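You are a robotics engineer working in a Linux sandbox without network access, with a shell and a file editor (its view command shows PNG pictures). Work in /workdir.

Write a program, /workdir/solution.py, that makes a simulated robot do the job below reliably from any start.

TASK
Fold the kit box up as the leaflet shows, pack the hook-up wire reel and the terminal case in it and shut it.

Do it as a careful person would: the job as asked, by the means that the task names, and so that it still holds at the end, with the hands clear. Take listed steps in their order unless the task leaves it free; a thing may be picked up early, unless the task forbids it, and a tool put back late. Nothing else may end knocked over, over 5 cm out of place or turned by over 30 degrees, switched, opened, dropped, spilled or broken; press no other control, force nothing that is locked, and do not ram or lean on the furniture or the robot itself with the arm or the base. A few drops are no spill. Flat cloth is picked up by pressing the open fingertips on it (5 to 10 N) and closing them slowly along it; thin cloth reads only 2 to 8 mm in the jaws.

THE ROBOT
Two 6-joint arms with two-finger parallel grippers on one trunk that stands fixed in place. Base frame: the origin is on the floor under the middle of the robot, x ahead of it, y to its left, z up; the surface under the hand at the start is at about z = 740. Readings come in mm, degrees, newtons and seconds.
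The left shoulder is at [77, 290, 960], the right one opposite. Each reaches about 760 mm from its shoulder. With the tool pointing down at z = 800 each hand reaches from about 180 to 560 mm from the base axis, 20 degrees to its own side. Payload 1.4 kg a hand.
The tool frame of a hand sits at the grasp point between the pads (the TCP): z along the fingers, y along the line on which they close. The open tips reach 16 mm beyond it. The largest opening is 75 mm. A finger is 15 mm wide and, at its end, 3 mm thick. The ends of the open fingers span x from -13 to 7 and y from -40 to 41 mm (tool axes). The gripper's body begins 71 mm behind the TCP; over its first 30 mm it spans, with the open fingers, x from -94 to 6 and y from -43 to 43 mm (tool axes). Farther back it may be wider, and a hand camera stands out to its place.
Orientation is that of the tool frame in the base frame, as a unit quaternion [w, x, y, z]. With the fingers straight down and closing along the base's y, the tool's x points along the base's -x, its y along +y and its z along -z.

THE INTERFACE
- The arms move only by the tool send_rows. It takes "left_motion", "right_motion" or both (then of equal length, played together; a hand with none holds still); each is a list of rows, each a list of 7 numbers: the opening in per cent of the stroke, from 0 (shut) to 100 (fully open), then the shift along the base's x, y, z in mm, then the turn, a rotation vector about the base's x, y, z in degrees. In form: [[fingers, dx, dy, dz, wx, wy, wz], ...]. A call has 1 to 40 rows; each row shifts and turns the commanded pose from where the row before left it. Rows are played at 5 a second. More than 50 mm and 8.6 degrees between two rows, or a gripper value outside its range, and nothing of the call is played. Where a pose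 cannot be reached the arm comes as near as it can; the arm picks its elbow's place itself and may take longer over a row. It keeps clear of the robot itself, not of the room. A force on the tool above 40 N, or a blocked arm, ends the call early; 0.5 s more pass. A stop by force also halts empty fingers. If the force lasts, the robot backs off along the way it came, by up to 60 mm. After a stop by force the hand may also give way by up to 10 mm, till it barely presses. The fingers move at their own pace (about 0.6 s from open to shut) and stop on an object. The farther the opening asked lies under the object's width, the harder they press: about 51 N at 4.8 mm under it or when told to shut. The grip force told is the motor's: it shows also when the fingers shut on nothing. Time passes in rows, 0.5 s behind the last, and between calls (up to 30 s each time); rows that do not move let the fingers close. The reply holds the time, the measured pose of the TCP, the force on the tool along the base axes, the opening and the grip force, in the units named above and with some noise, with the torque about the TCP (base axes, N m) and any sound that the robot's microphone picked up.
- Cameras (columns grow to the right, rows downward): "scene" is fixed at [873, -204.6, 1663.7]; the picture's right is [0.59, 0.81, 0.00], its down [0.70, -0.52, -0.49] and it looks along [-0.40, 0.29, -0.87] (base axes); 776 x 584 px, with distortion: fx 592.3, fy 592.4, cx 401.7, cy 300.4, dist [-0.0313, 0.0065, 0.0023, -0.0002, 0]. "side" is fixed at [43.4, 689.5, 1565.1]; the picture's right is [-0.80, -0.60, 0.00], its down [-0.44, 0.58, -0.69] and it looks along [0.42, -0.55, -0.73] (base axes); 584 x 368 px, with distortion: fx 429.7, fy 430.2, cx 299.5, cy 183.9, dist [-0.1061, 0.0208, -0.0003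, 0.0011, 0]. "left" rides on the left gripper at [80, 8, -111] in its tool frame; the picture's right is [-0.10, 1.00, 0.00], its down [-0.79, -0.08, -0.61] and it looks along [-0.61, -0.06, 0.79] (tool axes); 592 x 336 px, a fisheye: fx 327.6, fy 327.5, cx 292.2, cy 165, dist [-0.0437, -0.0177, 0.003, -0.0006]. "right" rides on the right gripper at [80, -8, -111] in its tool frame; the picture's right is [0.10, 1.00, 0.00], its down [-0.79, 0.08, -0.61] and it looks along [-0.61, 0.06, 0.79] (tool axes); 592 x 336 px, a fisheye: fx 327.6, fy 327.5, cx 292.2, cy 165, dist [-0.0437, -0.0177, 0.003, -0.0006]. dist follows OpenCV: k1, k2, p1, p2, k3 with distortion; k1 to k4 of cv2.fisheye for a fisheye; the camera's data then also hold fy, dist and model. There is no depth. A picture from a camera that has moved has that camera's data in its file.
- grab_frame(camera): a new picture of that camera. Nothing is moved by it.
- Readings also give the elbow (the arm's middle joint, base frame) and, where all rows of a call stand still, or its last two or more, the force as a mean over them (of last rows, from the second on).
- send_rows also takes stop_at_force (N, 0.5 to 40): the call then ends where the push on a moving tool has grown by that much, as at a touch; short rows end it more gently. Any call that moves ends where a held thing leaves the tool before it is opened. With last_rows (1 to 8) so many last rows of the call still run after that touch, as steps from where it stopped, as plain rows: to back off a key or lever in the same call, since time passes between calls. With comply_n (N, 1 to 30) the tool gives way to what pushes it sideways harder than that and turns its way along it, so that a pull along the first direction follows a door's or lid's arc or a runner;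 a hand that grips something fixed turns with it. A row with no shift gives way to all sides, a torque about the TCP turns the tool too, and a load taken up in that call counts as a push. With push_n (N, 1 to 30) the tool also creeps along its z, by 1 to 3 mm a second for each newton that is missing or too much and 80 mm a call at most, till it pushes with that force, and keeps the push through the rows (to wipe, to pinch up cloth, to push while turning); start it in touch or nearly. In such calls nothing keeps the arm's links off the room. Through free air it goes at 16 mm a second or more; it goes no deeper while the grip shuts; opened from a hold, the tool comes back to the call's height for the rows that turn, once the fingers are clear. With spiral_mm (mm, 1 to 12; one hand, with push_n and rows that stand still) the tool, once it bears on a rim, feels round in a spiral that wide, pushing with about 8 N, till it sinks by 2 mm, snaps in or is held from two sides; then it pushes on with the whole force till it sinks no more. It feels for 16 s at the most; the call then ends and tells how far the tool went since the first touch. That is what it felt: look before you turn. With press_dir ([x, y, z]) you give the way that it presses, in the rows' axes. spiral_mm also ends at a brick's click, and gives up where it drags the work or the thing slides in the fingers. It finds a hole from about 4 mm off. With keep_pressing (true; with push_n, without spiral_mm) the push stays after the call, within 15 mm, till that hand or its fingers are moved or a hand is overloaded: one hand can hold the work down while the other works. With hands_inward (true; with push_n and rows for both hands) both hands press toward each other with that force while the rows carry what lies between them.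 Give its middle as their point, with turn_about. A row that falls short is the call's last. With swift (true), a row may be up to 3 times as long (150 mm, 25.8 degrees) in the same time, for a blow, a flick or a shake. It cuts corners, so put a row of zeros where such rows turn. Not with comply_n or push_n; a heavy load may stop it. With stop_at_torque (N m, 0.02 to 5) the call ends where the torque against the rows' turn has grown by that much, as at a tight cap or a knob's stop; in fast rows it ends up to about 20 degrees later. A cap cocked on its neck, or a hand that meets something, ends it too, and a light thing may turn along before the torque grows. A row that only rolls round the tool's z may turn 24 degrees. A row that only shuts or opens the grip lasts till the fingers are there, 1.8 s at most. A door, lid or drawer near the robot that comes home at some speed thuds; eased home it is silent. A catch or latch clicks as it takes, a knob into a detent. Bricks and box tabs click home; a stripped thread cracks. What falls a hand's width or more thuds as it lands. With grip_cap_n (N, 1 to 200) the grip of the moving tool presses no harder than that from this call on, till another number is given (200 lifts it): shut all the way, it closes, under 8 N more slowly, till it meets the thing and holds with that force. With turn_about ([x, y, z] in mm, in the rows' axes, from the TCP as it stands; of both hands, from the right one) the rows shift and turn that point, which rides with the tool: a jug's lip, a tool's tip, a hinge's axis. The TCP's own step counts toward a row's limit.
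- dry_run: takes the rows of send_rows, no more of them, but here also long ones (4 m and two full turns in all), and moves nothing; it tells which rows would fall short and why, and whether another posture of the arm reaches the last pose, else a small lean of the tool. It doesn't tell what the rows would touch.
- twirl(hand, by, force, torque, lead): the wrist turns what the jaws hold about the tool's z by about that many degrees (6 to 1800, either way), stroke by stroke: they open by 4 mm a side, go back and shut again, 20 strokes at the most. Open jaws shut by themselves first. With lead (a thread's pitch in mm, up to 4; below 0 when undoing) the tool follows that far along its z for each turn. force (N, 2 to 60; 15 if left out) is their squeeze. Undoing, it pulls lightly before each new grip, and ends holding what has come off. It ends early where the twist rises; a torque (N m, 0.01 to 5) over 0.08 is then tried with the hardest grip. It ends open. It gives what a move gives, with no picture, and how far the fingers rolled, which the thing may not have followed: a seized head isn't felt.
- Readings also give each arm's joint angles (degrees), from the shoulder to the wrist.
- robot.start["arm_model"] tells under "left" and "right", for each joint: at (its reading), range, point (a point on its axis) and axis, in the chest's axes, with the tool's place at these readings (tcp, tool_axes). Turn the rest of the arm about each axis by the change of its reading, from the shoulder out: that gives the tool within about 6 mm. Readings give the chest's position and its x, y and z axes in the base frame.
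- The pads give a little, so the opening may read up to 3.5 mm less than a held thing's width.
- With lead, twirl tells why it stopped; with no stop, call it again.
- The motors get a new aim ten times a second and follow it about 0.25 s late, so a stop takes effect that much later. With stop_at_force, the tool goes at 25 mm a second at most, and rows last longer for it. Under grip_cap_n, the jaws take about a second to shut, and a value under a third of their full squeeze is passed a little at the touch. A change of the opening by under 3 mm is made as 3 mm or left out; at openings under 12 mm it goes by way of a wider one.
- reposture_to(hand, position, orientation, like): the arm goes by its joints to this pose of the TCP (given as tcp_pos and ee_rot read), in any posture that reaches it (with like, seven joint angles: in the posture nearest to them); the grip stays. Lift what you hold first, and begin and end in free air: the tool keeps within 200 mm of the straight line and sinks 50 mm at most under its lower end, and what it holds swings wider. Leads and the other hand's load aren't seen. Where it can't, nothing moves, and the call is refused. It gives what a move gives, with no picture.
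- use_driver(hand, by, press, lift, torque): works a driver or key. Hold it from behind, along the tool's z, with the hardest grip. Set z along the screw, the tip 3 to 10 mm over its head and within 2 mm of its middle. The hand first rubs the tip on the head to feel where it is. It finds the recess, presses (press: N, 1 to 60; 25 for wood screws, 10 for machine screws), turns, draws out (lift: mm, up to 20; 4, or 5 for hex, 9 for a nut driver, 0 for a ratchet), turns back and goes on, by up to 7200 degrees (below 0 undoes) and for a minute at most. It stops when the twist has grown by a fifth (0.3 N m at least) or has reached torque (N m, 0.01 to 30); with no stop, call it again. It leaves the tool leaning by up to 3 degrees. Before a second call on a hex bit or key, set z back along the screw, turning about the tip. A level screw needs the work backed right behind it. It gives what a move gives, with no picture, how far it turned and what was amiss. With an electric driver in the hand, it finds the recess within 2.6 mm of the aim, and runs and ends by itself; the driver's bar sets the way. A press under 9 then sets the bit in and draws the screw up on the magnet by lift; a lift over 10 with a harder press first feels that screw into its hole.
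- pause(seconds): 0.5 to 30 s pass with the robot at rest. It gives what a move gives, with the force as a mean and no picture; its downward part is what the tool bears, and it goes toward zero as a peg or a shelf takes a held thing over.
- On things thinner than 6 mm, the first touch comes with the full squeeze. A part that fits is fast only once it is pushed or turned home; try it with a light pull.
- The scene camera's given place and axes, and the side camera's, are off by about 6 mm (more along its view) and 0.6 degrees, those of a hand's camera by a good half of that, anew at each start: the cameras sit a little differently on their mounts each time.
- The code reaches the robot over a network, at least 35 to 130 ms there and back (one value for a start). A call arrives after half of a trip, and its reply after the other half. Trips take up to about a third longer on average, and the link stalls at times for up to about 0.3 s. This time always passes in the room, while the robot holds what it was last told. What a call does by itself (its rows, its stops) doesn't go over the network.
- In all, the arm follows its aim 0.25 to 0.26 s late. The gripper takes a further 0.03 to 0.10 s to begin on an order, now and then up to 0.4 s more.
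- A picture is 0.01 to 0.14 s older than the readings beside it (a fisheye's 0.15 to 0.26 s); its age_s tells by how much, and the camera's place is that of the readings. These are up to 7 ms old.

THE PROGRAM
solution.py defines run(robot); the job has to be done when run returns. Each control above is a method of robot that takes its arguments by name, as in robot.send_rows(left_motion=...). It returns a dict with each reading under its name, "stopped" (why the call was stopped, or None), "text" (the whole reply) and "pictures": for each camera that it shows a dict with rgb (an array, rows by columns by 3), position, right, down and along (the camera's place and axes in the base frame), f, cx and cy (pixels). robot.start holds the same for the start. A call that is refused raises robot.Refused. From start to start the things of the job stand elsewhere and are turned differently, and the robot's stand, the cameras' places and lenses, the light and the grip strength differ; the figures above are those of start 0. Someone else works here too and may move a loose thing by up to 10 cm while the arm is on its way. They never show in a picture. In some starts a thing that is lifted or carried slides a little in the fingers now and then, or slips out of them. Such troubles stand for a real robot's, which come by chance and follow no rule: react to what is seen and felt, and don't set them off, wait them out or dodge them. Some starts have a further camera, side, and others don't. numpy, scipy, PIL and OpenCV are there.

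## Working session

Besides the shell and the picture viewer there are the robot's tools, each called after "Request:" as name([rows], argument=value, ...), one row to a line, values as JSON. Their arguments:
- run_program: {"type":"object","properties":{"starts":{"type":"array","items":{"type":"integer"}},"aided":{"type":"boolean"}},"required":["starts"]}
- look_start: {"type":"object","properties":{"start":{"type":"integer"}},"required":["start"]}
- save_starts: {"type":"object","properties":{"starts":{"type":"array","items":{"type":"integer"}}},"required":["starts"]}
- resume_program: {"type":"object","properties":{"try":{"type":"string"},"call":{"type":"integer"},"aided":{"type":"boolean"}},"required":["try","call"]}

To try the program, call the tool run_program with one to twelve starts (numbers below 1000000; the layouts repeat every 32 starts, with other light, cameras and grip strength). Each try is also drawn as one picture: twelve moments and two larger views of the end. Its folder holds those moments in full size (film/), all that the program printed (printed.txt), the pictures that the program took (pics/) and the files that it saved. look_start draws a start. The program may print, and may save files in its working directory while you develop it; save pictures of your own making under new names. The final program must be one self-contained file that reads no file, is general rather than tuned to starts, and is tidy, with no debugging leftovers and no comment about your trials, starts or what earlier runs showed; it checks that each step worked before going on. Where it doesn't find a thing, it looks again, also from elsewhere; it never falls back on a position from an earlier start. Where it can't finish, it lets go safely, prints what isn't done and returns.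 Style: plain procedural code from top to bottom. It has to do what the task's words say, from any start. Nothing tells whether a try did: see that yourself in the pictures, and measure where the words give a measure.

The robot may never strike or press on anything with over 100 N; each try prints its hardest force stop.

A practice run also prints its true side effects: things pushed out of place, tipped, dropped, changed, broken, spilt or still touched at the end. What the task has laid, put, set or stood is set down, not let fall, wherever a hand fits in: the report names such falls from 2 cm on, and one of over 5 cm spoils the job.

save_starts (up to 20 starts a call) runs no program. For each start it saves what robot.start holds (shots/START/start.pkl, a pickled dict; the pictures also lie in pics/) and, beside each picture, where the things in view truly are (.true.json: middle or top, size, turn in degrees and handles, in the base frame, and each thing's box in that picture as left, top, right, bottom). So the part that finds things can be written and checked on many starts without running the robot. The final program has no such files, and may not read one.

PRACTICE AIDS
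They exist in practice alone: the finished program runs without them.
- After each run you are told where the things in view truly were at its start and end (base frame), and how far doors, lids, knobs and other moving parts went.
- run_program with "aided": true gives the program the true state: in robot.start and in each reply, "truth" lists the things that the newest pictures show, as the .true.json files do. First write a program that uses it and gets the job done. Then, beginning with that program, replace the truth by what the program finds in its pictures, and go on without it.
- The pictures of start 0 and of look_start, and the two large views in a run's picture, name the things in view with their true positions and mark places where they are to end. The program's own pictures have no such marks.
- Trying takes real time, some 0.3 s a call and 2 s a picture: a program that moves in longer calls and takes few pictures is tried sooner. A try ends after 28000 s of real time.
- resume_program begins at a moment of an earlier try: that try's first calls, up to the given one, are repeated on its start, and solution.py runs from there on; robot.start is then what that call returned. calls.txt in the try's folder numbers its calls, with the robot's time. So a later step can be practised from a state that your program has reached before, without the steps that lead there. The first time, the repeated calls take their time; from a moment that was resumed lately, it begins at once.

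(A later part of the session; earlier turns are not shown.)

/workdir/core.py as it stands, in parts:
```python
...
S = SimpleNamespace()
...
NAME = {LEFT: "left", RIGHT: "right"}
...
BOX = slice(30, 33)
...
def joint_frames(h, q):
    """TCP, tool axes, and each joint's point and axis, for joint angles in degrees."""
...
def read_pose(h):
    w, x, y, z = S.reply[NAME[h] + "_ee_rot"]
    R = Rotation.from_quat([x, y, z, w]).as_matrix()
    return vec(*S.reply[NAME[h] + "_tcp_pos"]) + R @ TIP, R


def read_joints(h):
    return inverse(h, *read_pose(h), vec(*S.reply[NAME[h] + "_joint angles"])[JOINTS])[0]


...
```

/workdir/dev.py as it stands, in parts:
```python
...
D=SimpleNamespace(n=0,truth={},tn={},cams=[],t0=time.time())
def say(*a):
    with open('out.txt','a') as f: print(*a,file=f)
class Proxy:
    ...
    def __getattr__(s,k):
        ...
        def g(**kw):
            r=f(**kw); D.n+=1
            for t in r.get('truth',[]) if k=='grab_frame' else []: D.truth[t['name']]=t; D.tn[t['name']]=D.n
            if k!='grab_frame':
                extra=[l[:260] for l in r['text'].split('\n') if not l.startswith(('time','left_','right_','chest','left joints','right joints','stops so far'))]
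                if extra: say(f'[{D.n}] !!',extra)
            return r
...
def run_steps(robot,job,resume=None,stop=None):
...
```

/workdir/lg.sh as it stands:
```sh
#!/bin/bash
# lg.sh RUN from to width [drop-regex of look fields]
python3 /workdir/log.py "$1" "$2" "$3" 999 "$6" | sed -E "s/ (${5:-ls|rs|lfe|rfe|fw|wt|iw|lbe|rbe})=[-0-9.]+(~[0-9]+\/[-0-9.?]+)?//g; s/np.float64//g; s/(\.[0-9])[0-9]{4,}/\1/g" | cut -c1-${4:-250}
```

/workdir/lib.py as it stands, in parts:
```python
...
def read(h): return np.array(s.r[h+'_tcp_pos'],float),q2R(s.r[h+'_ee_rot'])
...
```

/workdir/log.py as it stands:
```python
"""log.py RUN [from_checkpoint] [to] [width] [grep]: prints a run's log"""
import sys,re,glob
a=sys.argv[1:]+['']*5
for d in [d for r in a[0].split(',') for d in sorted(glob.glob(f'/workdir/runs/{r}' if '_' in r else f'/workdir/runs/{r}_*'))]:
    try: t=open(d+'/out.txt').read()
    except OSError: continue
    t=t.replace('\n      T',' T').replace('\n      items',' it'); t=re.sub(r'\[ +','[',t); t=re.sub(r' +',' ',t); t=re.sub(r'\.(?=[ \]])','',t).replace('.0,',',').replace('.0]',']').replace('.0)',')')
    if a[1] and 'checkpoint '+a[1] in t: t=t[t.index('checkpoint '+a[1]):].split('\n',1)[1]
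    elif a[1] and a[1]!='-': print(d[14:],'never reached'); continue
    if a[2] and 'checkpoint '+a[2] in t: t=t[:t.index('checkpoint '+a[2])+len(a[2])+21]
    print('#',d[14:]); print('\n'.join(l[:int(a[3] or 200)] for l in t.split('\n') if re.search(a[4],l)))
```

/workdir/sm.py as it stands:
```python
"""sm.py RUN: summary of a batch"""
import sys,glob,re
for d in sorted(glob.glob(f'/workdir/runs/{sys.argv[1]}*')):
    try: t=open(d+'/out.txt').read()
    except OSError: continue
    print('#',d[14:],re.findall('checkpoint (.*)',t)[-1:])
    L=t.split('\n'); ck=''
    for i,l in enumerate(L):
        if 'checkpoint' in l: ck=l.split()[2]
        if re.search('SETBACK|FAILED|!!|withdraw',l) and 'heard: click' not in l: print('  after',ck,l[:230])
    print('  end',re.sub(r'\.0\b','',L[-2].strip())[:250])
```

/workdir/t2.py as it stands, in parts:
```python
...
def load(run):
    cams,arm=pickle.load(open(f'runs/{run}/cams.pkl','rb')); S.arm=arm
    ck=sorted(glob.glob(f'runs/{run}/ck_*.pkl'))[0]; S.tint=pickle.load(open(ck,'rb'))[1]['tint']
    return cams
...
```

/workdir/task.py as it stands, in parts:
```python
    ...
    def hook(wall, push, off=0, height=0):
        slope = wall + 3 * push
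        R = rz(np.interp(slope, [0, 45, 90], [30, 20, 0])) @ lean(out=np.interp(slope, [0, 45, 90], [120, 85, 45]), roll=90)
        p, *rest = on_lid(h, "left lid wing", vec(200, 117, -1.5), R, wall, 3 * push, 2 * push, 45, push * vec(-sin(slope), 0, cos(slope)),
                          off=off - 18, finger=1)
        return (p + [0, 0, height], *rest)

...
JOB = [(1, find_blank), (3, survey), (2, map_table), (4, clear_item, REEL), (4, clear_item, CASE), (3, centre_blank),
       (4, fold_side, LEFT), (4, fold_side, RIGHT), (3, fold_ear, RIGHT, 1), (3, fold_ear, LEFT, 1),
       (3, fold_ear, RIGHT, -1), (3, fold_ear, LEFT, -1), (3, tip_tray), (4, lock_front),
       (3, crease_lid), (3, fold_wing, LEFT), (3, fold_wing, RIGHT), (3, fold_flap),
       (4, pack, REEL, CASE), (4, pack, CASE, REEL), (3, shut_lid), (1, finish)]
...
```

```bash
cd /workdir; python3 sm.py 073 | grep -v "left the tool"
```

```text
# 073_start32 ['tip_tray call 221 t=418.3 cpu=21']
  after tip_tray [271] SETBACK the inner wall hasn't gone home ['lock_front:622', 'check:37']
  after tip_tray [286] SETBACK the finger has lost the front wall ['lock_front:621', 'roll_front:563', 'check:37']
  after tip_tray [307] SETBACK the finger has lost the front wall ['lock_front:621', 'roll_front:563', 'check:37']
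  after tip_tray [328] SETBACK the finger has lost the front wall ['lock_front:621', 'roll_front:563', 'check:37']
  after tip_tray FAILED GiveUp('it went wrong too often') ['attempt:955']
  end T fw=89.4 iw=90.7 lbe=86.2 lfe=89.6 ls=89.2 rbe=87.1 rfe=89.6 rs=89.2 wt=88.4 box=(465, -17, 742, -5, 0)
# 073_start37 ['finish call 438 t=796.9 cpu=31']
  end T fw=89.4 iw=90.3 lfe=89.6 llw=96.6 ls=90.3 l=95 lf=84.7 rbe=89.4 rfe=89.6 rlw=94.9 rs=89.7 wt=88.8 box=(403, -15, 741, -3, 0)
# 073_start41 ['finish call 452 t=821.4 cpu=33']
  end T fw=89.4 iw=90.3 lfe=89.6 llw=92.4 ls=89.7 l=94.7 lf=85 rbe=89.4 rfe=89.6 rlw=95.4 rs=89.7 wt=88.8 box=(400, -3, 741, -2, 0)
# 073_start43 ['finish call 461 t=814.0 cpu=32']
  end T fw=89.4 iw=90.3 lbe=89.4 llw=96.4 ls=89.8 l=95.3 lf=84.3 rbe=89.4 rfe=89.6 rlw=95.9 rs=89.7 wt=88.9 box=(392, -9, 741, -5, 0)
# 073_start45 ['finish call 545 t=977.7 cpu=39']
  after fold_sideL [145] !! ["left hand out of reach, approached as far as the arm can: row 7 (row 7: the arm would meet the robot's body; short by 4.0 mm and 1.0 degrees)"]
  after fold_sideL [145] SETBACK a pose is out of reach ['fold_side:417', 'press_base:328', 'move:354']
  after fold_sideL [147] !! ["left hand out of reach, approached as far as the arm can: row 1 (row 1: the arm would meet the robot's body; short by 10.0 mm and 1.0 degrees)"]
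  after fold_sideL [148] !! ["left hand out of reach, approached as far as the arm can: row 1 (row 1: the arm would meet the robot's body; short by 8.0 mm and 1.0 degrees)"]
  after fold_sideL [149] !! ["left hand out of reach, approached as far as the arm can: row 1 (row 1: the arm would meet the robot's body; short by 14.0 mm and 0.0 degrees)"]
  after fold_sideL [150] !! ["left hand out of reach, approached as far as the arm can: row 1 (row 1: the arm would meet the robot's body; short by 15.0 mm and 0.0 degrees)"]
  end T fw=89.4 iw=92 lfe=89.6 llw=94.6 ls=89.7 l=94.7 lf=84.9 rbe=89.4 rfe=89.6 rlw=95.4 rs=89.7 wt=87.1 box=(411, -17, 741, -6, 0)
# 073_start50 ['finish call 464 t=824.5 cpu=38']
  after centre_blank [65] !! ["right hand out of reach, approached as far as the arm can: row 7 (row 7: the arm would meet the robot's body; short by 7.0 mm and 1.0 degrees)"]
  after centre_blank [65] SETBACK a pose is out of reach ['fold_side:417', 'press_base:328', 'move:354']
  after centre_blank [67] !! ["right hand out of reach, approached as far as the arm can: row 1 (row 1: the arm would meet the robot's body; short by 9.0 mm and 1.0 degrees)"]
  after centre_blank [68] !! ["right hand out of reach, approached as far as the arm can: row 1 (row 1: the arm would meet the robot's body; short by 7.0 mm and 1.0 degrees)"]
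  after centre_blank [69] !! ["right hand out of reach, approached as far as the arm can: row 1 (row 1: the arm would meet the robot's body; short by 13.0 mm and 0.0 degrees)"]
  after centre_blank [70] !! ["right hand out of reach, approached as far as the arm can: row 1 (row 1: the arm would meet the robot's body; short by 15.0 mm and 0.0 degrees)"]
  after crease_lid [304] SETBACK the right hand can't reach [ 478. -170.  921.] ['fold_wing:812', 'bend_wing:797', 'hold_flap:760', 'pinch:656', 'move:335', 'plan_rows:322', 'rows_to:295']
  end T fw=89.4 iw=90.4 lfe=89.6 llw=98.7 ls=89.8 l=95 lf=84.7 rbe=89.4 rlw=97.1 rs=89.7 wt=88.7 box=(390, -21, 741, -5, 0)
# 073_start51 ['finish call 428 t=771.6 cpu=31']
  end T fw=89.4 iw=91.9 lfe=89.6 llw=92.7 ls=89.7 l=94 lf=85.6 rbe=89.4 rfe=89.6 rlw=96.5 rs=89.7 wt=87.3 box=(405, -23, 741, -7, 0)
# 073_start53 ['finish call 429 t=809.4 cpu=32']
  end T fw=89.4 iw=91.2 lfe=89.6 llw=94.9 ls=89.9 l=93.6 lf=86 rbe=89.4 rfe=89.6 rlw=96.7 rs=89.6 wt=88 box=(400, -21, 741, -4, 0)
# 073_start57 ['finish call 458 t=820.4 cpu=33']
  end T fw=89.4 iw=90.9 lbe=89.4 lfe=89.6 llw=93.3 ls=89.7 l=94.7 lf=84.9 rfe=89.6 rlw=97.4 rs=89.7 wt=88.2 box=(409, -9, 741, -3, 0)
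# 073_start58 ['finish call 447 t=822.0 cpu=33']
  end T fw=89.4 iw=90.9 lfe=89.6 llw=94.1 ls=89.9 l=95.4 lf=84.2 rbe=89.6 rfe=89.6 rlw=96.7 rs=89.7 wt=88.2 box=(398, -11, 741, -4, 0)
# 073_start62 ['finish call 484 t=834.8 cpu=35']
  after centre_blank [92] !! ["right hand out of reach, approached as far as the arm can: row 7 (row 7: the arm would meet the robot's body; short by 11.0 mm and 2.0 degrees)"]
  after centre_blank [92] SETBACK a pose is out of reach ['fold_side:417', 'press_base:328', 'move:354']
  after centre_blank [94] !! ["right hand out of reach, approached as far as the arm can: row 1 (row 1: the arm would meet the robot's body; short by 9.0 mm and 1.0 degrees)"]
  after centre_blank [95] !! ["right hand out of reach, approached as far as the arm can: row 1 (row 1: the arm would meet the robot's body; short by 6.0 mm and 1.0 degrees)"]
  after centre_blank [96] !! ["right hand out of reach, approached as far as the arm can: row 1 (row 1: the arm would meet the robot's body; short by 15.0 mm and 0.0 degrees)"]
  after centre_blank [97] !! ["right hand out of reach, approached as far as the arm can: row 1 (row 1: the arm would meet the robot's body; short by 15.0 mm and 0.0 degrees)"]
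  end T fw=89.4 iw=91.1 lfe=89.6 llw=93.3 ls=89.8 l=95.5 lf=84.2 rbe=89.5 rfe=89.6 rlw=96.7 rs=89.8 wt=88 box=(393, -11, 741, -7, 0)
# 073_start63 ['finish call 439 t=777.3 cpu=32']
  end T fw=89.4 iw=90.6 lfe=89.6 llw=96.3 ls=89.9 l=94.8 lf=84.9 rbe=89.4 rfe=89.6 rlw=97.3 rs=89.7 wt=88.5 box=(395, -19, 741, -5, 0)
```

```bash
cd /workdir; grep -n "def press_base" -A 7 old/task_068.py; ./lg.sh 073_start32 tip_tray xxx 260 | head -90
```

```text
286:def press_base(h, force, spot=(3, 16)):
287-    """Holds the base down with the shut fingertips."""
288-    R = lean(out=28, back=10)
289-    spot = vec(*spot, 3 + corner_drop(R))
290-    move({h: [way(spot + [0, 0, 80], R, 0, side=h), way(spot + [0, 0, 10], R, 0, side=h)]})
291-    move({h: [way(spot, R, 0, side=h), way(spot, R, 0, (0, 0, -force), side=h)]}, speed=5)
292-
293-
# 073_start32
[226] (88, 8, 8, 2.7, 26) l: tip[-77.2 23 78.7] lag[-0.3 1 -2.6] F[-4.6 2 0.1] w25.7 T bw=0.1 box=(444, -17, 741, -1, 0)
[228] (90, 35, 12, 4.2) l: tip[-68.4 22.3 67 ] lag[0.9 0.3 -3.1] F[-3.1 0 1.9] w51.6 T
[230] (90, 68, 19, 4.2, 52, 3) l: tip[-61.1 21 50.1] lag[-1.1 -1 0.3] F[-1.9 0.2 6.1] w51.9 T
[232] back 0 l: tip[-63.2 22 37.3] lag[-7 0 -2] F[0.2 -0.4 6.1] w52.0 T
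[234] down l: tip[-68.7 22.1 22.8] lag[-8.3 0.1 -3.7] F[1.9 -0.5 3.2] w40.6 T
[238] deep l: tip[-53 23.5 10.8] lag[-2.5 1.5 -3.2] F[-0.3 -1.7 1.3] w35.8 T box=(446, -18, 742, 0, 0)
[241] squeezed l: tip[-61.5 23.3 10.8] lag[1.5 1.3 -3.2] F[1.2 -0.6 -1.2] w8.8 T box=(450, -19, 742, -1, 0)
[243] down 17 T box=(449, -19, 742, -1, 0)
[245] down 21 T
[247] down 25 T
[249] down 28 T 
[255] look r 145/271 off0.00 box [457.1 -15.7 -1.5] err [7.1 3.3 -0.5]
[257] pressed T box=(450, -19, 742, -1, 0)
[258] pressed r: tip[-64.2 -2.8 47.8] lag[-1.7 -2.8 -4.2] F[0.2 -2 28.2] w0.0
[261] look r 144/270 off0.00 box [457.4 -15.3 -1.7] err [7.4 3.7 -0.7]
[263] pressed T box=(449, -19, 742, -1, 0)
[264] pressed r: tip[-62.8 36.3 46.8] lag[-0.3 -3.7 -5.2] F[0.5 -1.8 28.9] w0.0
[267] look r 119/239 off0.00 box [456.5 -17 -1.3] err [7.5 2 -0.3]
[269] pressed T box=(449, -19, 742, -1, 1)
[270] pressed r: tip[-66.5 -43.2 47.9] lag[-4 -3.2 -4.1] F[1.2 -1.2 26.3] w0.0
[271] SETBACK the inner wall hasn't gone home ['lock_front:622', 'check:37'] T box=(449, -19, 742, -1, 0)
[279] look l 238/309 off0.00 box [455.9 -17.3 -0.8] err [6.9 1.7 0.2]
[280] look r 241/307 off0.01 box [454.7 -18.4 -1.5] err [5.7 0.6 -0.5]
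[285] (88, 8, 8, 2.7, 26) l: tip[-74.6 20.1 52 ] lag[-15.4 -1.9 24.5] F[-5 6.4 18.2] w25.9 T box=(449, -19, 741, -1, 0)
[286] SETBACK the finger has lost the front wall ['lock_front:621', 'roll_front:563', 'check:37'] T it [([292, -278, 749], -43, 0), ([293, 230, 749], 21, 0)] it [([292, -278, 749], -43, 0), ([293, 230, 749], 21, 0)] it [([292, -278, 749], -43, 0), ([293, 230, 
[300] look l 231/281 off0.00 box [454.5 -16.6 -1.6] err [5.5 2.4 -0.6]
[301] look r 230/274 off0.00 box [454.6 -17.1 -1.7] err [5.6 1.9 -0.7]
[306] (88, 8, 8, 2.7, 26) l: tip[-48.4 19.2 54.3] lag[3.3 -2.8 26.6] F[0.2 3.7 15.1] w25.7 T
[307] SETBACK the finger has lost the front wall ['lock_front:621', 'roll_front:563', 'check:37'] T it [([292, -278, 749], -43, 0), ([293, 230, 749], 21, 0)] it [([292, -278, 749], -43, 0), ([293, 230, 749], 21, 0)] it [([292, -278, 749], -43, 0), ([293, 230, 
[321] look l 239/308 off0.00 box [454.1 -17.3 -1.4] err [5.1 1.7 -0.4]
[322] look r 250/308 off0.00 box [453.7 -17.8 -1.5] err [4.7 1.2 -0.5]
[327] (88, 8, 8, 2.7, 26) l: tip[-86.8 29.1 23 ] lag[-34.3 7.1 -11 ] F[-4.5 1.6 3.8] w26.0 T
[328] SETBACK the finger has lost the front wall ['lock_front:621', 'roll_front:563', 'check:37'] T 
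FAILED GiveUp('it went wrong too often') ['attempt:955'] T box=(465, -17, 742, -5, 0)
```

```bash
cd /workdir; ./lg.sh 073_start50 crease_lid fold_wingL 260 | head -40; cat study.py
```

```text
# 073_start50
[304] SETBACK the right hand can't reach [478 -170 921] ['fold_wing:812', 'bend_wing:797', 'hold_flap:760', 'pinch:656', 'move:335', 'plan_rows:322', 'rows_to:295'] T 
[312] look r 211/285 off0.00 box [367.3 -52.1 -0.1] err [10.3 3.9 -0.1] bw=44~1/? l=41~1/41.3 llw=3~2/-0.7
[313] look l 171/276 off0.00 box [366.1 -52.6 0.3] err [9.1 3.4 0.3] l=42~1/41.3 llw=2~1/-0.7
[316] pinched l: tip[-76.8 117.9 172.7] lag[-1.2 -0.2 -2.2] F[0 0.8 0.2] w75.0 r: tip[109.9 -45.5 161.5] lag[-0.6 -0.5 -3.2] F[1.8 -1.2 0.4] w2.2 T bw=44.7 box=(356, -55, 742, 0, 0)
[321] pinched l: tip[85.9 102.1 117.3] lag[-1.8 0.1 -3.8] F[0.2 0.6 0.5] w2.0 r: tip[81.7 -45.8 165.1] lag[-2 -0.8 -2.9] F[2 -1.3 -1.9] w2.2 T bw=48.9 llw=1.8 l=45.9 box=(361, -53, 742, 0, 0)
[323] twisted l: tip[68.2 63 117.8] lag[-0.3 0.7 -1.4] F[-1.5 3 0.6] w2.2 r: tip[82.9 -45.8 165.6] lag[-0.8 -0.8 -2.4] F[-0.2 -0.2 -0.8] w2.2 T bw=49.7 llw=126.0 lf=-1.6 box=(365, -54, 742, 0, 0)
[328] regrip l: tip[83.9 100.4 110.1] lag[-0.5 -1.6 0.9] F[-0.1 0.1 1.1] w43.2 r: tip[82.5 -44.9 166 ] lag[-1.2 0.1 -2 ] F[0.2 -0.4 -0.8] w2.2 T llw=73.7 lf=-0.8 box=(364, -52, 742, 0, 0)
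[330] swept l: tip[74.3 49 108.1] lag[-4.1 -5 -0.5] F[-0.9 2.1 0.9] w31.0 r: tip[81.5 -42.5 167.2] lag[-2.3 2.5 -0.8] F[1.4 -1.2 -0.5] w2.2 T llw=135.0 l=45.1 box=(363, -49, 743, 0, 1)
[332] !! ['stopped in row 8 (left hand): the held thing left the tool; the commanded pose is now the measured one']
[333] squeezed 1.7 l: tip[84.1 45.8 109.3] lag[-0.7 -2.2 0.1] F[-0.3 -0.7 0.7] w11.5 r: tip[82.4 -44.2 166.9] lag[-1.3 0.8 -1.1] F[-1.4 1.3 0.3] w2.5 T llw=166.2 l=44.3 lf=0.2 box=(362, -52, 743, 0, 1)
[339] let go l: tip[82.7 135.2 106.9] lag[-0.2 0.2 -2.2] F[-1.1 -0.2 0.7] w33.8 T bw=46.7 llw=98.8 box=(362, -52, 741, 0, 0)
[343] look r 170/282 off0.00 box [372.3 -48.3 -0.8] err [10.3 3.7 -0.8] bw=46~1/? l=44~1/44.3 llw=91~1/98.8
[344] look l 130/245 off0.00 box [371.5 -48.6 -0.5] err [9.5 3.4 -0.5] bw=44~1/? l=46~1/44.3 llw=91~1/98.8
== checkpoint fold_wingL call 344 
"""offline: nominal pipeline at a bench -> reach, gaps, hand clouds"""
import sys,pickle,traceback
import core,task,clear,shots
from core import *
np.set_printoptions(precision=0,suppress=True,linewidth=200)
class Fake:
    start=pickle.load(open('/workdir/shots/0/start.pkl','rb'))
    def send_rows(s,**kw): return s.start
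    pause=reposture_to=send_rows
rows0=core.rows_to; G=SimpleNamespace(lines=len(sys.argv)>3,aside=None)
def where(): return ([0]+[f.lineno for f in traceback.extract_stack() if f.filename.endswith("task.py")])[-1]
def rows(h,*a):
    try: r=rows0(h,*a)
    except Setback:
        G.bad.add((G.step,NAME[h][0],where())); return np.zeros(7)
    q,miss=inverse(h,*S.arm[h].sent,S.arm[h].q); G.cm[h]=q
    if miss>2: G.bad.add((G.step,NAME[h][0],'cmd',where()))
    G.log.append((G.step+(f":{where()}" if G.lines else ""),h,dict(G.cm),{k:(S.arm[k].q.copy(),S.arm[k].width) for k in NAME},np.r_[S.x[30:]])); return r
rj0=core.read_joints; core.rows_to=rows; core.read_joints=lambda h: S.arm[h].q if hasattr(S.arm[h],"q") else rj0(h)
task.look=task.picture=lambda *a,**k: None; task.find_fingertips=lambda c: True; task.check=lambda *a: None
task.width_of=lambda h: 6; task.lag=lambda h: np.zeros(3); task.view_box0=task.view_box
task.seek_item=lambda name,cams,mid,*a: vec(*mid)
from dev import job_names
Fake.start['text']='heard: click'
def simulate(n,first='survey',last=None):
    T=shots.load(n); set_up(Fake()); b=T['kit box']; S.x[BOX]=*b['centre'][:2],b['yaw']+90
    P=grid((450,760,10),(-380,220,10),(TABLE,TABLE,1)); L=(P-[*STANDS[n][:2],TABLE])@rz(STANDS[n][2]); S.clutter=P[(L[:,0]>0)&(L[:,1]>0)]
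    S.item={k:vec(*T[k]['centre'][:2],(T[k]['yaw']+90)*(k==task.CASE)) for k in (task.REEL,task.CASE)}
    G.bad=set(); G.log=[]; G.cm={h:S.arm[h].q for h in NAME}; G.step='park'
    move({h:[task.park(h)] for h in NAME}); G.log=[]
    names=job_names(task.JOB)
    for G.step,(_,f,*args) in list(zip(names,task.JOB))[names.index(first):names.index(last)+1 if last else None]:
        if G.step!='map_table': f(*args)
        if G.step=='clear_itemcase': G.aside=list(S.item.values())
    return G
def report(G,every=6):
    out={}
    for step,h,cm,tr,x in G.log[::every]:
        C={k:clear.cloud(k,cm[k],tr[k][1]) for k in NAME}; c=C[h]
        d=np.hypot(np.maximum(c[:,0]-150,0),np.maximum(c[:,2]-850,0))-c[:,3]+20*(c[:,4]>=2)
        m=np.minimum(cm[h]-S.arm[h].range[:,0],S.arm[h].range[:,1]-cm[h])
        P=joint_frames(h,cm[h])[2]; ext=np.linalg.norm(P[3]-P[1])
        new=[clear.gap(C[1],C[-1])[0],round(d.min()),(round(m.min()),NAME[h][0],int(m.argmin())+1),(-round(ext),NAME[h][0])]
        out[step]=[min(a,b) for a,b in zip(out.get(step,new),new)]
    return out
STANDS=pickle.load(open('stands.pkl','rb')); STANDS.update({5:vec(650,265,3),14:vec(755,190,16),24:vec(615,230,16),27:vec(650,150,8),28:vec(500,170,10)})
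def stand_gap(P,st):
    L=(P[:,:3]-[*st[:2],TABLE])@rz(st[2]); d,s,z=L.T
    face=-d*cos(30.7)+z*sin(30.7); back=(d-175)*0.995+z*0.1
    return np.hypot(np.maximum(-s,0),np.hypot(np.maximum(np.maximum(face,back),0),np.maximum(z-252,0)))+np.minimum(0,np.maximum(np.maximum(face,back),np.maximum(-s,z-252)))-P[:,3]
def clouds(G,every=5,hand=LEFT):
    out={}
    for step,h,cm,tr,x in G.log[::every]:
        c=clear.cloud(hand,*tr[hand])[::3,:4]; Rs,ts=panel_frames(x[3:])
        B=np.vstack([np.c_[p[3],np.zeros(len(p[3]))]@Rs[k].T+ts[k] for k,p in enumerate(PANELS.values())])@rz(x[2]).T+[*x[:2],TABLE]
        out.setdefault(step,[]).append(np.r_[c,np.c_[B,np.zeros(len(B))]])
    return {k:np.vstack(v) for k,v in out.items()}
if __name__=='__main__':
    for n in eval(sys.argv[1]):
        G=simulate(n,last=sys.argv[2] if len(sys.argv)>2 else None); o=[]
        R=report(G,7); C=clouds(G); CR=clouds(G,5,RIGHT)
        for k,P in C.items():
            g,pl,lim,ext=R.get(k,(99,99,(99,),(0,))); st=stand_gap(P,STANDS[n]).min()
            bad=[f'gap{g}']*(g<38)+[f'plat{pl}']*(pl<45)+[f'lim{lim}']*(lim[0]<12)+[f'ext{ext}']*(ext[0]<-495)+[f'stand{st:.0f}']*int(st<15)
            if k.split(':')[0] not in('survey','clear_itemreel','clear_itemcase','packreel','packcase','shut_lid','finish') and G.aside:
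                Q=np.r_[P,CR[k]]
                d=min((np.hypot(np.maximum(np.linalg.norm(Q[:,:2]-p[:2],axis=1)-33,0),np.maximum(Q[:,2]-758,0))-Q[:,3]).min() for p in G.aside)
                bad+=[f'item{d:.0f}']*int(d<15)
            if bad: o.append(k+':'+','.join(bad))
        print(n,task.bench(345)[1],task.bench(440)[1],sorted(G.bad),*o,flush=True)
```

```bash
cd /workdir; grep -n "heard\|^\[2[3-7][0-9]\]" runs/073_start32/out.txt | cut -c1-260 | head -60; grep -c . runs/073_start32/calls.txt; sed -n 228,275p runs/073_start32/calls.txt | cut -c1-250
```

```text
119:[230] (90, 68, 19, 4.2, 52, 3) l: tip[-61.1  21.   50.1] lag[-1.1 -1.   0.3] F[-1.9  0.2  6.1] w51.9
121:[232] back 0 l: tip[-63.2  22.   37.3] lag[-7.  0. -2.] F[ 0.2 -0.4  6.1] w52.0
123:[234] down l: tip[-68.7  22.1  22.8] lag[-8.3  0.1 -3.7] F[ 1.9 -0.5  3.2] w40.6
125:[238] deep l: tip[-53.   23.5  10.8] lag[-2.5  1.5 -3.2] F[-0.3 -1.7  1.3] w35.8
127:[241] squeezed l: tip[-61.5  23.3  10.8] lag[ 1.5  1.3 -3.2] F[ 1.2 -0.6 -1.2] w8.8
129:[243] down 17
131:[245] down 21
133:[247] down 25
135:[249] down 28
137:[255]   look r 145/271 off0.00 box [457.1 -15.7  -1.5] err [ 7.1  3.3 -0.5] ls=89~0/88.7 rs=88~0/88.7 lfe=89~1/89.6 rfe=89~1/89.6 fw=89~1/89.5 wt=80~3/79.9 iw=100~3/99.1
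138:[257] pressed
140:[258]   pressed r: tip[-64.2  -2.8  47.8] lag[-1.7 -2.8 -4.2] F[ 0.2 -2.  28.2] w0.0
141:[261]   look r 144/270 off0.00 box [457.4 -15.3  -1.7] err [ 7.4  3.7 -0.7] rs=88~0/89.2 lfe=89~1/89.6 rfe=88~1/89.6 fw=89~1/89.4 wt=80~3/89.1 iw=100~3/90.1
142:[263] pressed
144:[264]   pressed r: tip[-62.8  36.3  46.8] lag[-0.3 -3.7 -5.2] F[ 0.5 -1.8 28.9] w0.0
145:[267]   look r 119/239 off0.00 box [456.5 -17.   -1.3] err [ 7.5  2.  -0.3] rs=88~0/89.2 lfe=89~1/89.6 rfe=88~1/89.6 fw=89~1/89.4 wt=80~3/89.4 iw=100~3/89.7
146:[269] pressed
148:[270]   pressed r: tip[-66.5 -43.2  47.9] lag[-4.  -3.2 -4.1] F[ 1.2 -1.2 26.3] w0.0
149:[271] SETBACK the inner wall hasn't gone home ['lock_front:622', 'check:37']
151:[279]   look l 238/309 off0.00 box [455.9 -17.3  -0.8] err [6.9 1.7 0.2] ls=92~1/89.2 rs=89~1/89.2 lfe=91~2/89.6 rfe=88~2/89.6 lbe=81~1/86.4 rbe=84~1/87.3 fw=64~4/89.4 wt=72~4/89.5 iw=82~4/89.6
335
228 436.7 s send_rows
229 436.8 s grab_frame
230 438.8 s send_rows
231 438.9 s grab_frame
232 440.4 s send_rows
233 440.4 s grab_frame
234 442.1 s send_rows
235 442.2 s grab_frame
236 444.6 s send_rows
237 448.1 s send_rows
238 450.6 s send_rows
239 450.7 s grab_frame
240 453.6 s send_rows
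241 455.2 s send_rows
242 455.3 s grab_frame
243 457.5 s send_rows
244 457.6 s grab_frame
245 459.1 s send_rows
246 459.2 s grab_frame
247 460.6 s send_rows
248 460.7 s grab_frame
249 462.0 s send_rows
250 462.1 s grab_frame
251 464.5 s send_rows
252 465.7 s send_rows
253 467.6 s send_rows
254 471.0 s send_rows
255 471.1 s grab_frame
256 472.2 s send_rows
257 475.2 s send_rows
258 475.3 s grab_frame
259 478.0 s send_rows
260 479.2 s send_rows
261 479.3 s grab_frame
262 480.4 s send_rows
263 483.4 s send_rows
264 483.5 s grab_frame
265 486.2 s send_rows
266 487.8 s send_rows
267 487.9 s grab_frame
268 489.0 s send_rows
269 492.0 s send_rows
270 492.1 s grab_frame
271 494.8 s send_rows
272 494.9 s grab_frame
273 496.1 s send_rows
274 497.3 s send_rows
275 499.1 s send_rows
```

```bash
cd /workdir; for d in runs/07[0-3]_* runs/06[5-9]_*; do echo "$d $(grep -h "heard" $d/out.txt 2>/dev/null | sed 's/!! //; s/heard: //' | cut -c1-90 | tr '\n' ' ')"; done | cut -c1-330
```

```text
runs/070_start44 
runs/071_start44 
runs/072_start41 [259] ['click, click'] 
runs/072_start51 [249] ['click, click'] 
runs/072_start52 [262] ['click, click'] 
runs/072_start53 [231] ['click, click'] 
runs/072_start54 [233] ['click, click'] 
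runs/072_start55 [272] ['click, click'] 
runs/072_start56 [254] ['click, click'] 
runs/072_start57 [267] ['click, click'] 
runs/072_start58 [252] ['click, click'] 
runs/072_start59 [282] ['click, click'] 
runs/072_start60 [261] ['click, click'] 
runs/072_start61 [233] ['click, click'] 
runs/073_start32 
runs/073_start37 [240] ['click, click'] 
runs/073_start41 [257] ['click, click'] 
runs/073_start43 [260] ['click, click'] 
runs/073_start45 [352] ['click, click'] 
runs/073_start50 [257] ['click, click'] 
runs/073_start51 [241] ['click, click'] 
runs/073_start53 [231] ['click, click'] 
runs/073_start57 [263] ['click, click'] 
runs/073_start58 [252] ['click, click'] 
runs/073_start62 [286] ['click, click'] 
runs/073_start63 [241] ['click, click'] 
runs/065_start33 [267] ['click, click'] 
runs/065_start34 [236] ['click, click'] 
runs/065_start35 [234] ['click, click'] 
runs/065_start36 
runs/065_start38 [252] ['click, click'] 
runs/065_start39 [266] ['click, click'] 
runs/066_start36 [257] ['click, click'] 
runs/066_start40 [244] ['click, click'] 
runs/066_start41 
runs/066_start42 [253] ['click, click'] 
runs/066_start43 [330] ['click, click'] 
runs/066_start44 [258] ['click, click'] 
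runs/066_start45 
runs/066_start46 [276] ['click, click'] 
runs/066_start47 [249] ['click, click'] 
runs/066_start48 [239] ['click, click'] 
runs/066_start49 [262] ['click, click'] 
runs/066_start50 [231] ['click, click'] 
runs/067_start45 
runs/068_start45 
runs/069_start44 
```

```bash
cd /workdir; python3 - <<'E'
import re
s=open('dev.py').read()
s=s.replace("""            if k!='grab_frame':
                extra""","""            if k=='grab_frame' and 'heard' in r['text']: say(f'[{D.n}] !! in grab_frame',re.findall('heard.*',r['text']))
            if k!='grab_frame':
                extra""")
open('dev.py','w').write(s)
E
cat > solution.py <<'E'
import sys; sys.path.insert(0,'/workdir')
from dev import *
import task
hook(task)
def run(robot):
    run_steps(robot,task.JOB[:13]+[(1,task.lock_front)])
E
grep -n "checkpoint" runs/073_start32/out.txt | tail -2
```

```text
109:== checkpoint fold_earLf call 210 t=397.3 cpu=21
114:== checkpoint tip_tray call 221 t=418.3 cpu=21
```

Request:
resume_program(try="073_start32", call=221, aided=true)

```text
start 32: the program ran to its end; ended at 479 s after 40 calls; force stops 0; side effects: none; picture: runs/074_start32/film.png
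truly, at the start (base frame, mm): kit box middle [400.0, -46.0, 741.0], turned -103.0 degrees; hook-up wire reel middle [387.0, -248.0, 749.0], turned -128.0 degrees; kit box inside top [401.0, -46.0, 743.0], turned -103.0 degrees; terminal case middle [378.0, 189.0, 749.0], turned -97.0 degrees; kit box right side middle [377.0, -149.0, 741.0], turned to -0.0 degrees (shut 90.0, open 0.0); kit box right front ear middle [287.0, -129.0, 741.0], turned to -0.0 degrees (shut 90.0, open 0.0); kit box right back ear middle [465.0, -169.0, 741.0], turned to 0.0 degrees (shut 90.0, open 0.0); kit box front wall middle [311.0, -26.0, 741.0], turned to -0.0 degrees (shut 90.0, open 0.0); kit box wall top middle [284.0, -20.0, 741.0], turned to -0.0 degrees (shut 90.0, open 0.0); kit box back wall middle [488.0, -66.0, 741.0], turned to -0.0 degrees (shut 90.0, open 0.0); kit box inner wall middle [258.0, -14.0, 741.0], turned to 0.0 degrees (shut 90.0, open 0.0); kit box right lid wing middle [554.0, -178.0, 741.0], turned to 0.0 degrees (shut 90.0, open 0.0); yellow patch lead middle [320.0, 658.0, 742.0]; kit box lid middle [572.0, -84.0, 741.0], turned to -0.0 degrees (shut 90.0, open 0.0); kit box left side middle [423.0, 57.0, 741.0], turned to -0.0 degrees (shut 90.0, open 0.0); kit box left front ear middle [333.0, 77.0, 741.0], turned to -0.0 degrees (shut 90.0, open 0.0)
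truly, at the end (base frame, mm): kit box middle [451.0, -18.0, 742.0], turned -91.0 degrees; hook-up wire reel middle [292.0, -278.0, 749.0], turned -133.0 degrees; kit box inside top [452.0, -18.0, 743.0], turned -91.0 degrees; terminal case middle [293.0, 230.0, 749.0], turned -69.0 degrees; kit box left front ear middle [389.0, 36.0, 766.0], turned to 89.6 degrees (shut 90.0, open 0.0); kit box right front ear middle [386.0, -69.0, 766.0], turned to 89.6 degrees (shut 90.0, open 0.0); kit box wall top middle [387.0, -16.0, 790.0], turned to 89.1 degrees (shut 90.0, open 0.0); kit box left side middle [453.0, 64.0, 766.0], turned to 89.2 degrees (shut 90.0, open 0.0); kit box right side middle [449.0, -100.0, 766.0], turned to 89.2 degrees (shut 90.0, open 0.0); kit box front wall middle [384.0, -16.0, 766.0], turned to 89.4 degrees (shut 90.0, open 0.0); kit box inner wall middle [391.0, -16.0, 766.0], turned to 90.0 degrees (shut 90.0, open 0.0); kit box left back ear middle [517.0, 36.0, 766.0], turned to 86.4 degrees (shut 90.0, open 0.0); kit box right back ear middle [514.0, -74.0, 766.0], turned to 87.3 degrees (shut 90.0, open 0.0); kit box back wall middle [541.0, -20.0, 742.0], turned to -0.1 degrees (shut 90.0, open 0.0); kit box left lid wing middle [632.0, 73.0, 742.0], turned to 0.2 degrees (shut 90.0, open 0.0); kit box right lid wing middle [627.0, -117.0, 742.0], turned to 0.0 degrees (shut 90.0, open 0.0)
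truly, parts that move: kit box right side turns from 90 (shut) to 0 (open) degrees: -0 at the start, -0 to 143.1 on the way, 89.2 at the end; kit box right front ear turns from 90 (shut) to 0 (open) degrees: -0 at the start, -19.4 to 150.3 on the way, 89.6 at the end; kit box right back ear turns from 90 (shut) to 0 (open) degrees: 0 at the start, -19.3 to 149.4 on the way, 87.3 at the end; kit box front wall turns from 90 (shut) to 0 (open) degrees: -0 at the start, -0 to 91.4 on the way, 89.4 at the end; kit box wall top turns from 90 (shut) to 0 (open) degrees: -0 at the start, -0 to 98.5 on the way, 89.1 at the end; kit box back wall turns from 90 (shut) to 0 (open) degrees: -0 at the start, -0.8 to 0.2 on the way, -0.1 at the end; kit box inner wall turns from 90 (shut) to 0 (open) degrees: 0 at the start, 0 to 106.8 on the way, 90 at the end; kit box right lid wing turns from 90 (shut) to 0 (open) degrees: 0 at the start, 0 to 0.1 on the way, 0 at the end
```

```bash
cd /workdir; cut -c1-250 runs/074_start32/out.txt | tail -32; grep -B3 -A6 "click" runs/073_start37/out.txt runs/073_start41/out.txt runs/073_start43/out.txt runs/073_start45/out.txt| cut -c18-200
```

```text
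resumed ('073_start32', 'tip_tray')
[226] (88, 8, 8, 2.7, 26) l: tip[-78.1  22.1  78.6] lag[-1.2  0.1 -2.7] F[-4.3  0.5  0.3] w25.5
      T fw=90.6 iw=6.6 lbe=87.0 lfe=90.6 ls=84.0 rbe=87.8 rfe=90.5 rs=85.0 wt=8.8 box=(444.0, -17.0, 741.0, -1.0, 0)
[228] (90, 35, 12, 4.2) l: tip[-69.7  21.3  68.5] lag[-0.4 -0.7 -1.6] F[-3.3 -0.3  3.9] w51.6
      T fw=91.4 iw=13.1 lfe=100.7 rfe=102.9 wt=36.9
[230] (90, 68, 19, 4.2, 52, 3) l: tip[-61.5  20.1  53.7] lag[-1.5 -1.9  3.9] F[-4.4  1.5  9.7] w51.7
      T iw=16.7 lfe=99.9 rfe=101.1 wt=62.5
[232] back 0 l: tip[-62.7  21.2  33.8] lag[-6.6 -0.8 -5.6] F[ 1.2 -1.4  5.8] w51.9
      T fw=90.6 iw=23.3 lfe=92.7 ls=90.6 rfe=92.9 rs=90.6 wt=98.5
[234] down l: tip[-64.9  19.9  27. ] lag[-4.5 -2.1  0.5] F[ 0.7 -0.4  4.4] w40.6
      T iw=46.1 lfe=91.6 rfe=91.7
[238] deep l: tip[-57.2  23.2  15.2] lag[-6.7  1.2  1.2] F[-1.7  0.6  4.2] w36.0
      T lfe=89.8 rfe=89.8 wt=97.5 box=(441.0, -16.0, 741.0, -1.0, 0)
[241] squeezed l: tip[-60.7  21.7  15.9] lag[ 2.3 -0.3  1.9] F[ 1.3 -1.4 -0.6] w8.8
      T fw=89.8 iw=106.8 ls=88.5 rs=88.5 wt=73.4 box=(451.0, -18.0, 742.0, -1.0, 1)
[243] down 17
      T iw=105.2 wt=75.1
[245] down 21
      T bw=-0.8 iw=101.1 wt=79.3
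[247] !! ['heard: click, click']
[247] down 25
      T iw=100.0 wt=80.4
[253]   look r 140/271 off0.00 box [458.9 -13.9  -1.5] err [ 7.9  4.1 -0.5] ls=89~1/88.7 rs=88~0/88.7 lfe=89~1/89.6 rfe=89~1/89.6 fw=89~1/89.5 wt=80~3/80.4 iw=100~3/98.6
[255] pressed
      T iw=90.2 wt=88.9 box=(451.0, -18.0, 742.0, -1.0, 0)
[256]   pressed r: tip[-64.1  -1.8  47.9] lag[-1.6 -1.8 -4.1] F[ 0.6 -0.5 27.4] w0.0
[259]   look l 217/279 off0.00 box [457.7 -15.5  -1.2] err [ 6.7  2.5 -0.2] lfe=89~1/89.6 rfe=88~1/89.6 lbe=85~1/86.4 rbe=85~1/87.3 fw=90~1/89.4 wt=90~1/89.1 iw=90~1/90.0
[260]   look r 228/289 off0.00 box [457.3 -16.5  -1.5] err [ 6.3  1.5 -0.5] lfe=88~1/89.6 rfe=88~1/89.6 lbe=84~1/86.4 rbe=85~1/87.3 fw=90~1/89.4 wt=90~1/89.1 iw=90~1/90.0
== checkpoint lock_front call 260 t=478.6 cpu=2
      T fw=89.4 iw=90.0 lbe=86.4 lfe=89.6 ls=89.2 rbe=87.3 rfe=89.6 rs=89.2 wt=89.1 box=(451.0, -18.0, 742.0, -1.0, 0)
out.txt-      T iw=106.1 wt=74.2
out.txt-[238] down 21
out.txt-      T iw=100.5 wt=80.0
out.txt:[240] !! ['heard: click, click']
out.txt-[240] down 25
out.txt-      T 
out.txt-[246]   look r 149/272 off0.00 box [456.  -15.   -1.1] err [ 2.   3.  -0.1] ls=89~1/88.8 rs=88~0/88.8 lfe=91~1/89.6 rfe=89~1/89.6 rbe=86~0/87.2 fw=89~1/89.5 wt=80~3/80.8 iw=10
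out.txt-[248] pressed
out.txt-      T iw=90.4 wt=88.7 box=(454.0, -18.0, 742.0, -1.0, 0)
out.txt-[249]   pressed r: tip[-68.6  -1.2  46.5] lag[-6.1 -1.2 -5.5] F[-1.2 -1.4 27.2] w0.0

out.txt-      T iw=107.0 wt=73.2
out.txt-[255] down 21
out.txt-      T iw=105.3 wt=74.9
out.txt:[257] !! ['heard: click, click']
out.txt-[257] down 25
out.txt-      T iw=100.0 wt=80.4
out.txt-[263]   look r 143/271 off0.00 box [456.6  -0.4  -0.8] err [4.6 3.6 0.2] ls=89~0/88.7 rs=88~0/88.7 lfe=90~1/89.6 rfe=89~1/89.6 lbe=87~0/88.3 rbe=86~0/87.4 fw=89~1/89.5 wt=80~3
out.txt-[265] pressed
out.txt-      T iw=90.4 wt=88.8 box=(452.0, -4.0, 742.0, -1.0, 0)
out.txt-[266]   pressed r: tip[-65.   -3.4  45.3] lag[-2.5 -3.4 -6.7] F[ 0.3 -0.6 29.3] w0.0

out.txt-      T fw=89.9 iw=107.6 ls=88.5 rs=88.5 wt=72.6 box=(445.0, -11.0, 742.0, -1.0, 0)
out.txt-[258] down 17
out.txt-      T iw=104.4 wt=75.9
out.txt:[260] !! ['heard: click, click']
out.txt-[260] down 21
out.txt-      T iw=100.2 wt=80.3
out.txt-[266]   look r 140/271 off0.00 box [452.5 -13.2  -1. ] err [ 7.5 -2.2 -0. ] ls=89~0/88.7 rs=88~0/88.7 lfe=90~1/89.6 rfe=90~1/89.6 lbe=85~0/86.1 fw=89~1/89.5 wt=80~3/80.0 iw=10
out.txt-[268] pressed
out.txt-      T iw=90.3 wt=88.8
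out.txt-[269]   pressed r: tip[-65.9   0.4  47.1] lag[-3.4  0.4 -4.9] F[-0.1 -1.8 28.2] w0.0

out.txt-[344] down 28
out.txt-      T iw=103.0 wt=77.4
out.txt-[350]   look r 146/270 off0.00 box [444.3 -37.2   1.4] err [-8.7  9.8  0.4] ls=87~1/88.7 rs=88~0/88.7 lfe=91~1/89.6 rfe=90~3/89.6 lbe=90~0/86.6 fw=89~1/89.6 wt=80~3/77.0 iw=10
out.txt:[352] !! ['heard: click, click']
out.txt-[352] pressed
out.txt-      T iw=91.6 ls=89.1 rs=89.1 wt=87.5
out.txt-[353]   pressed r: tip[-62.6  -2.5  49.6] lag[-0.1 -2.5 -2.4] F[ 1.1 -1.1 27.9] w0.0
out.txt-[356]   look l 220/289 off0.00 box [445.8 -38.2   1.8] err [-7.2  8.8  0.8] ls=87~1/89.1 rs=88~0/89.1 lfe=91~1/89.6 rfe=87~1/89.6 lbe=89~1/86.6 rbe=85~1/86.7 fw=90~1/89.4 wt=9
out.txt-[357]   look r 209/250 off0.00 box [445.  -39.2   1.4] err [-8.   7.8  0.4] ls=87~0/89.1 rs=88~0/89.1 lfe=91~1/89.6 rfe=88~1/89.6 lbe=88~1/86.6 rbe=86~1/86.7 fw=90~1/89.4 wt=9
out.txt-== checkpoint lock_front call 357 t=639.3 cpu=28
```

```bash
cd /workdir; cp stub.py solution.py; sed -n '/^\[6[0-4]\]/,/^\[7[5-9]\]/p' runs/073_start50/out.txt | cut -c1-220 | head -30; python3 study.py "[18,13,30]" fold_sideR; cat clear.py
```

```text
[61]   look l 205/258 off0.00 box [346.9 -59.9  -3.8] err [11.9  3.1  0.2] 
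[62]   look r 229/279 off0.00 box [347.2 -60.4  -3.9] err [12.2  2.6  0.1] 
== checkpoint centre_blank call 62 t=88.7 cpu=15
[65] !! ["right hand out of reach, approached as far as the arm can: row 7 (row 7: the arm would meet the robot's body; short by 7.0 mm and 1.0 degrees)"]
[65] SETBACK a pose is out of reach ['fold_side:417', 'press_base:328', 'move:354']
      T box=(335.0, -63.0, 741.0, -4.0, 0)
[67] !! ["right hand out of reach, approached as far as the arm can: row 1 (row 1: the arm would meet the robot's body; short by 9.0 mm and 1.0 degrees)"]
[68] !! ["right hand out of reach, approached as far as the arm can: row 1 (row 1: the arm would meet the robot's body; short by 7.0 mm and 1.0 degrees)"]
[69] !! ["right hand out of reach, approached as far as the arm can: row 1 (row 1: the arm would meet the robot's body; short by 13.0 mm and 0.0 degrees)"]
[70] !! ["right hand out of reach, approached as far as the arm can: row 1 (row 1: the arm would meet the robot's body; short by 15.0 mm and 0.0 degrees)"]
[75]   look l 246/261 off0.00 box [348.7 -60.2  -3.8] err [13.7  3.8  0.2] ls=1~2/0.0
18 -70.0 -70.0 [] survey:ext(-496, 'l')
13 -15.0 -15.0 []
30 -15.0 -15.0 []
from core import *
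from scipy.spatial import cKDTree
def grid(x,y,z,s=8):
    g=[np.linspace(a,b,max(2,int((b-a)/s)+1)) for a,b in (x,y,z)]; P=np.stack(np.meshgrid(*g),-1).reshape(-1,3)
    on=np.any([np.isclose(P[:,i],a)|np.isclose(P[:,i],b) for i,(a,b) in enumerate((x,y,z))],0); return P[on]
def finger(w):
    P=[]
    for d in np.arange(0,88,4.):
        lo=max(-94,-5.5-0.76*d-0.25*max(0,d-20)); th=3+0.28*d
        for x in np.linspace(lo,6,max(2,int((6-lo)/6))):
            t=3+(th-3)*min(1,(x-lo)/25)
            for sg in (1,-1): P+=[(x,sg*w/2,16-d),(x,sg*min(w/2+t,max(43,w/2+12)),16-d)]
    return np.array(P)
BODY=grid((-94,6),(-43,43),(-101,-71))
def cloud(h,q,w,pose=None):
    t,R,P,A=joint_frames(h,q)
    L=[(finger(w),0,0),(BODY,0,1),(np.array([(-44,0,z) for z in (-115,-130,-150)]),33,2),(np.array([(80,8*h,-111)])+np.outer([0,8],[.61,0,-.79]),20,3),(np.linspace((0,0,-140),(80,8*h,-125),10),6,4)]
    out=[np.c_[X@R.T+t,np.full(len(X),r),np.full(len(X),k)] for X,r,k in L]
    for a,b,r,k in ((P[5],P[4],36,5),(P[4],P[3],38,6),(P[3],P[2],36,7)):
        X=np.linspace(a,b,8 if k<7 else 20); out.append(np.c_[X,np.full(len(X),r),np.full(len(X),k)])
    for i,k in ((3,6),(4,5)):
        X=P[i]+np.outer([-15,15],A[i]); out.append(np.c_[X,np.full(2,36),np.full(2,k)])
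    return np.vstack(out)
PART=['finger','body','motor','cam','stick','w5','w4','fore']
def gap(A,B):
    best=(1e9,)
    for k in np.unique(B[:,4]):
        b=B[B[:,4]==k]; d,_=cKDTree(b[:,:3]).query(A[:,:3]); d=d-A[:,3]-b[0,3]; i=d.argmin()
        best=min(best,(round(d[i]),PART[int(A[i,4])],PART[int(k)]))
    return best
if __name__=='__main__':
    import pickle,re,collections
    G=collections.defaultdict(list)
    for run,n in (('014',37),('015',15)):
        out,S.arm=pickle.load(open(f'runs/{run}_start0/dry.pkl','rb'))
        for P,t in out:
            if 'other arm' not in t: continue
            k=int(re.search(r'row (\d+)',t).group(1)); C={}
            for h in NAME:
                (a,b,e),w=P[h]; C[h]=cloud(h,inverse(h,b[0]+(e[0]-b[0])*(k-2.4)/n,b[1],S.arm[h].q)[0],w)
            g=gap(C[1],C[-1]); G[tuple(sorted(g[1:]))].append(g[0])
    for k,v in sorted(G.items()): print(k,len(v),np.percentile(v,[0,25,50,75,100]))
```

```bash
cd /workdir; cat > t16.py <<'E'
import pickle,sys
from core import *
np.set_printoptions(precision=1,suppress=True,linewidth=200)
for r in ('073_start45','073_start50','073_start62'):
    cams,S.arm=pickle.load(open(f'runs/{r}/cams.pkl','rb'))
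    for c in cams:
        if c['tag']=='setback':
            S.reply=c['reply']; print(r,c['n'],c['x'][BOX])
            for h in NAME:
                p,R=read_pose(h); P=joint_frames(h,read_joints(h))[2]
                print('  ',NAME[h],p,R[:,2].round(2).tolist(),S.reply[NAME[h]+'_joint angles'],'elbow',S.reply[NAME[h]+'_elbow'],'wrist',P[3],P[4])
print(S.arm[1].range)
E
python3 t16.py
```

```text
073_start45 146 [347.  -14.7   3.5]
   left [337.7 -16.6 754.4] [0.27, -0.51, -0.82] [38.9, 32.6, 0.0, 126.0, -11.7, 76.9, 46.1] elbow [186.1, 197.8, 1182.0] wrist [299.6 106.9 976.1] [356.7  60.9 935.6]
   right [ 361.9 -151.4  849. ] [-0.02, 0.14, -0.99] [20.2, 26.3, 0.0, 99.2, 53.1, 82.1, 13.1] elbow [188.9, -253.0, 1197.1] wrist [ 408.3 -171.4 1103.2] [ 447.  -157.1 1030.2]
073_start50 66 [347.2 -60.4  -3.9]
   left [344.3  67.8 851.8] [-0.07, -0.16, -0.99] [31.2, 31.5, 0.0, 91.4, 55.8, 80.2, 28.0] elbow [195.0, 218.1, 1185.1] wrist [ 398.7   94.7 1103. ] [ 434.1   73.2 1030. ]
   right [331.4 -86.4 735.5] [0.2, 0.41, -0.89] [25.7, 29.4, 0.0, 133.4, -5.0, 73.7, 33.5] elbow [195.0, -234.9, 1189.9] wrist [ 311.9 -178.4  973.6] [ 370.  -150.4  920.1]
073_start50 305 [366.  -53.6   0.8]
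   left [279.6  65.8 913.6] [0.33, -0.18, -0.93] [44.8, -2.0, 0.0, 119.1, 41.7, 96.2, 45.4] elbow [68.1, 292.2, 1224.1] wrist [ 241.8  119.6 1165.9] [ 287.    74.8 1111.2]
   right [ 279.8 -172.7  911.5] [0.35, 0.14, -0.93] [27.3, -16.3, 0.0, 131.3, 42.8, 92.0, 25.5] elbow [11.9, -325.0, 1213.1] wrist [ 232.  -211.4 1164.3] [ 289.4 -181.9 1110.8]
073_start62 42 [351.4  42.4 -32.2]
   left [274.1 294.9 928.5] [-0.03, -0.03, -1.0] [-0.3, -0.5, 0.0, 113.6, 68.7, 88.3, 1.3] elbow [78.1, 300.0, 1224.0] wrist [ 326.2  301.4 1183.1] [ 363.3  301.5 1108. ]
   right [ 294.7 -267.9  775.6] [0.1, 0.17, -0.98] [9.3, 8.6, 0.0, 142.3, 22.0, 81.2, -52.1] elbow [119.1, -289.8, 1221.0] wrist [ 287.9 -262.8 1036.5] [ 335.8 -255.   968. ]
073_start62 93 [345.7 -13.4  -4. ]
   left [345.4 114.9 851.5] [-0.06, -0.16, -0.98] [24.8, 26.6, 0.0, 98.8, 53.6, 80.1, 22.7] elbow [186.0, 242.1, 1196.0] wrist [ 398.5  143.5 1102.8] [ 435.5  126.4 1029.6]
   right [332.8 -36.9 738.5] [0.23, 0.41, -0.88] [33.5, 31.6, 0.0, 129.1, -6.2, 77.4, 43.2] elbow [192.2, -212.9, 1185.0] wrist [ 306.8 -136.8  973.8] [363.2 -99.6 924. ]
[[-148.  173.]
 [ -88.  118.]
 [   2.  175.]
 [ -88.   88.]
 [   2.  178.]
 [-118.  118.]]
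```

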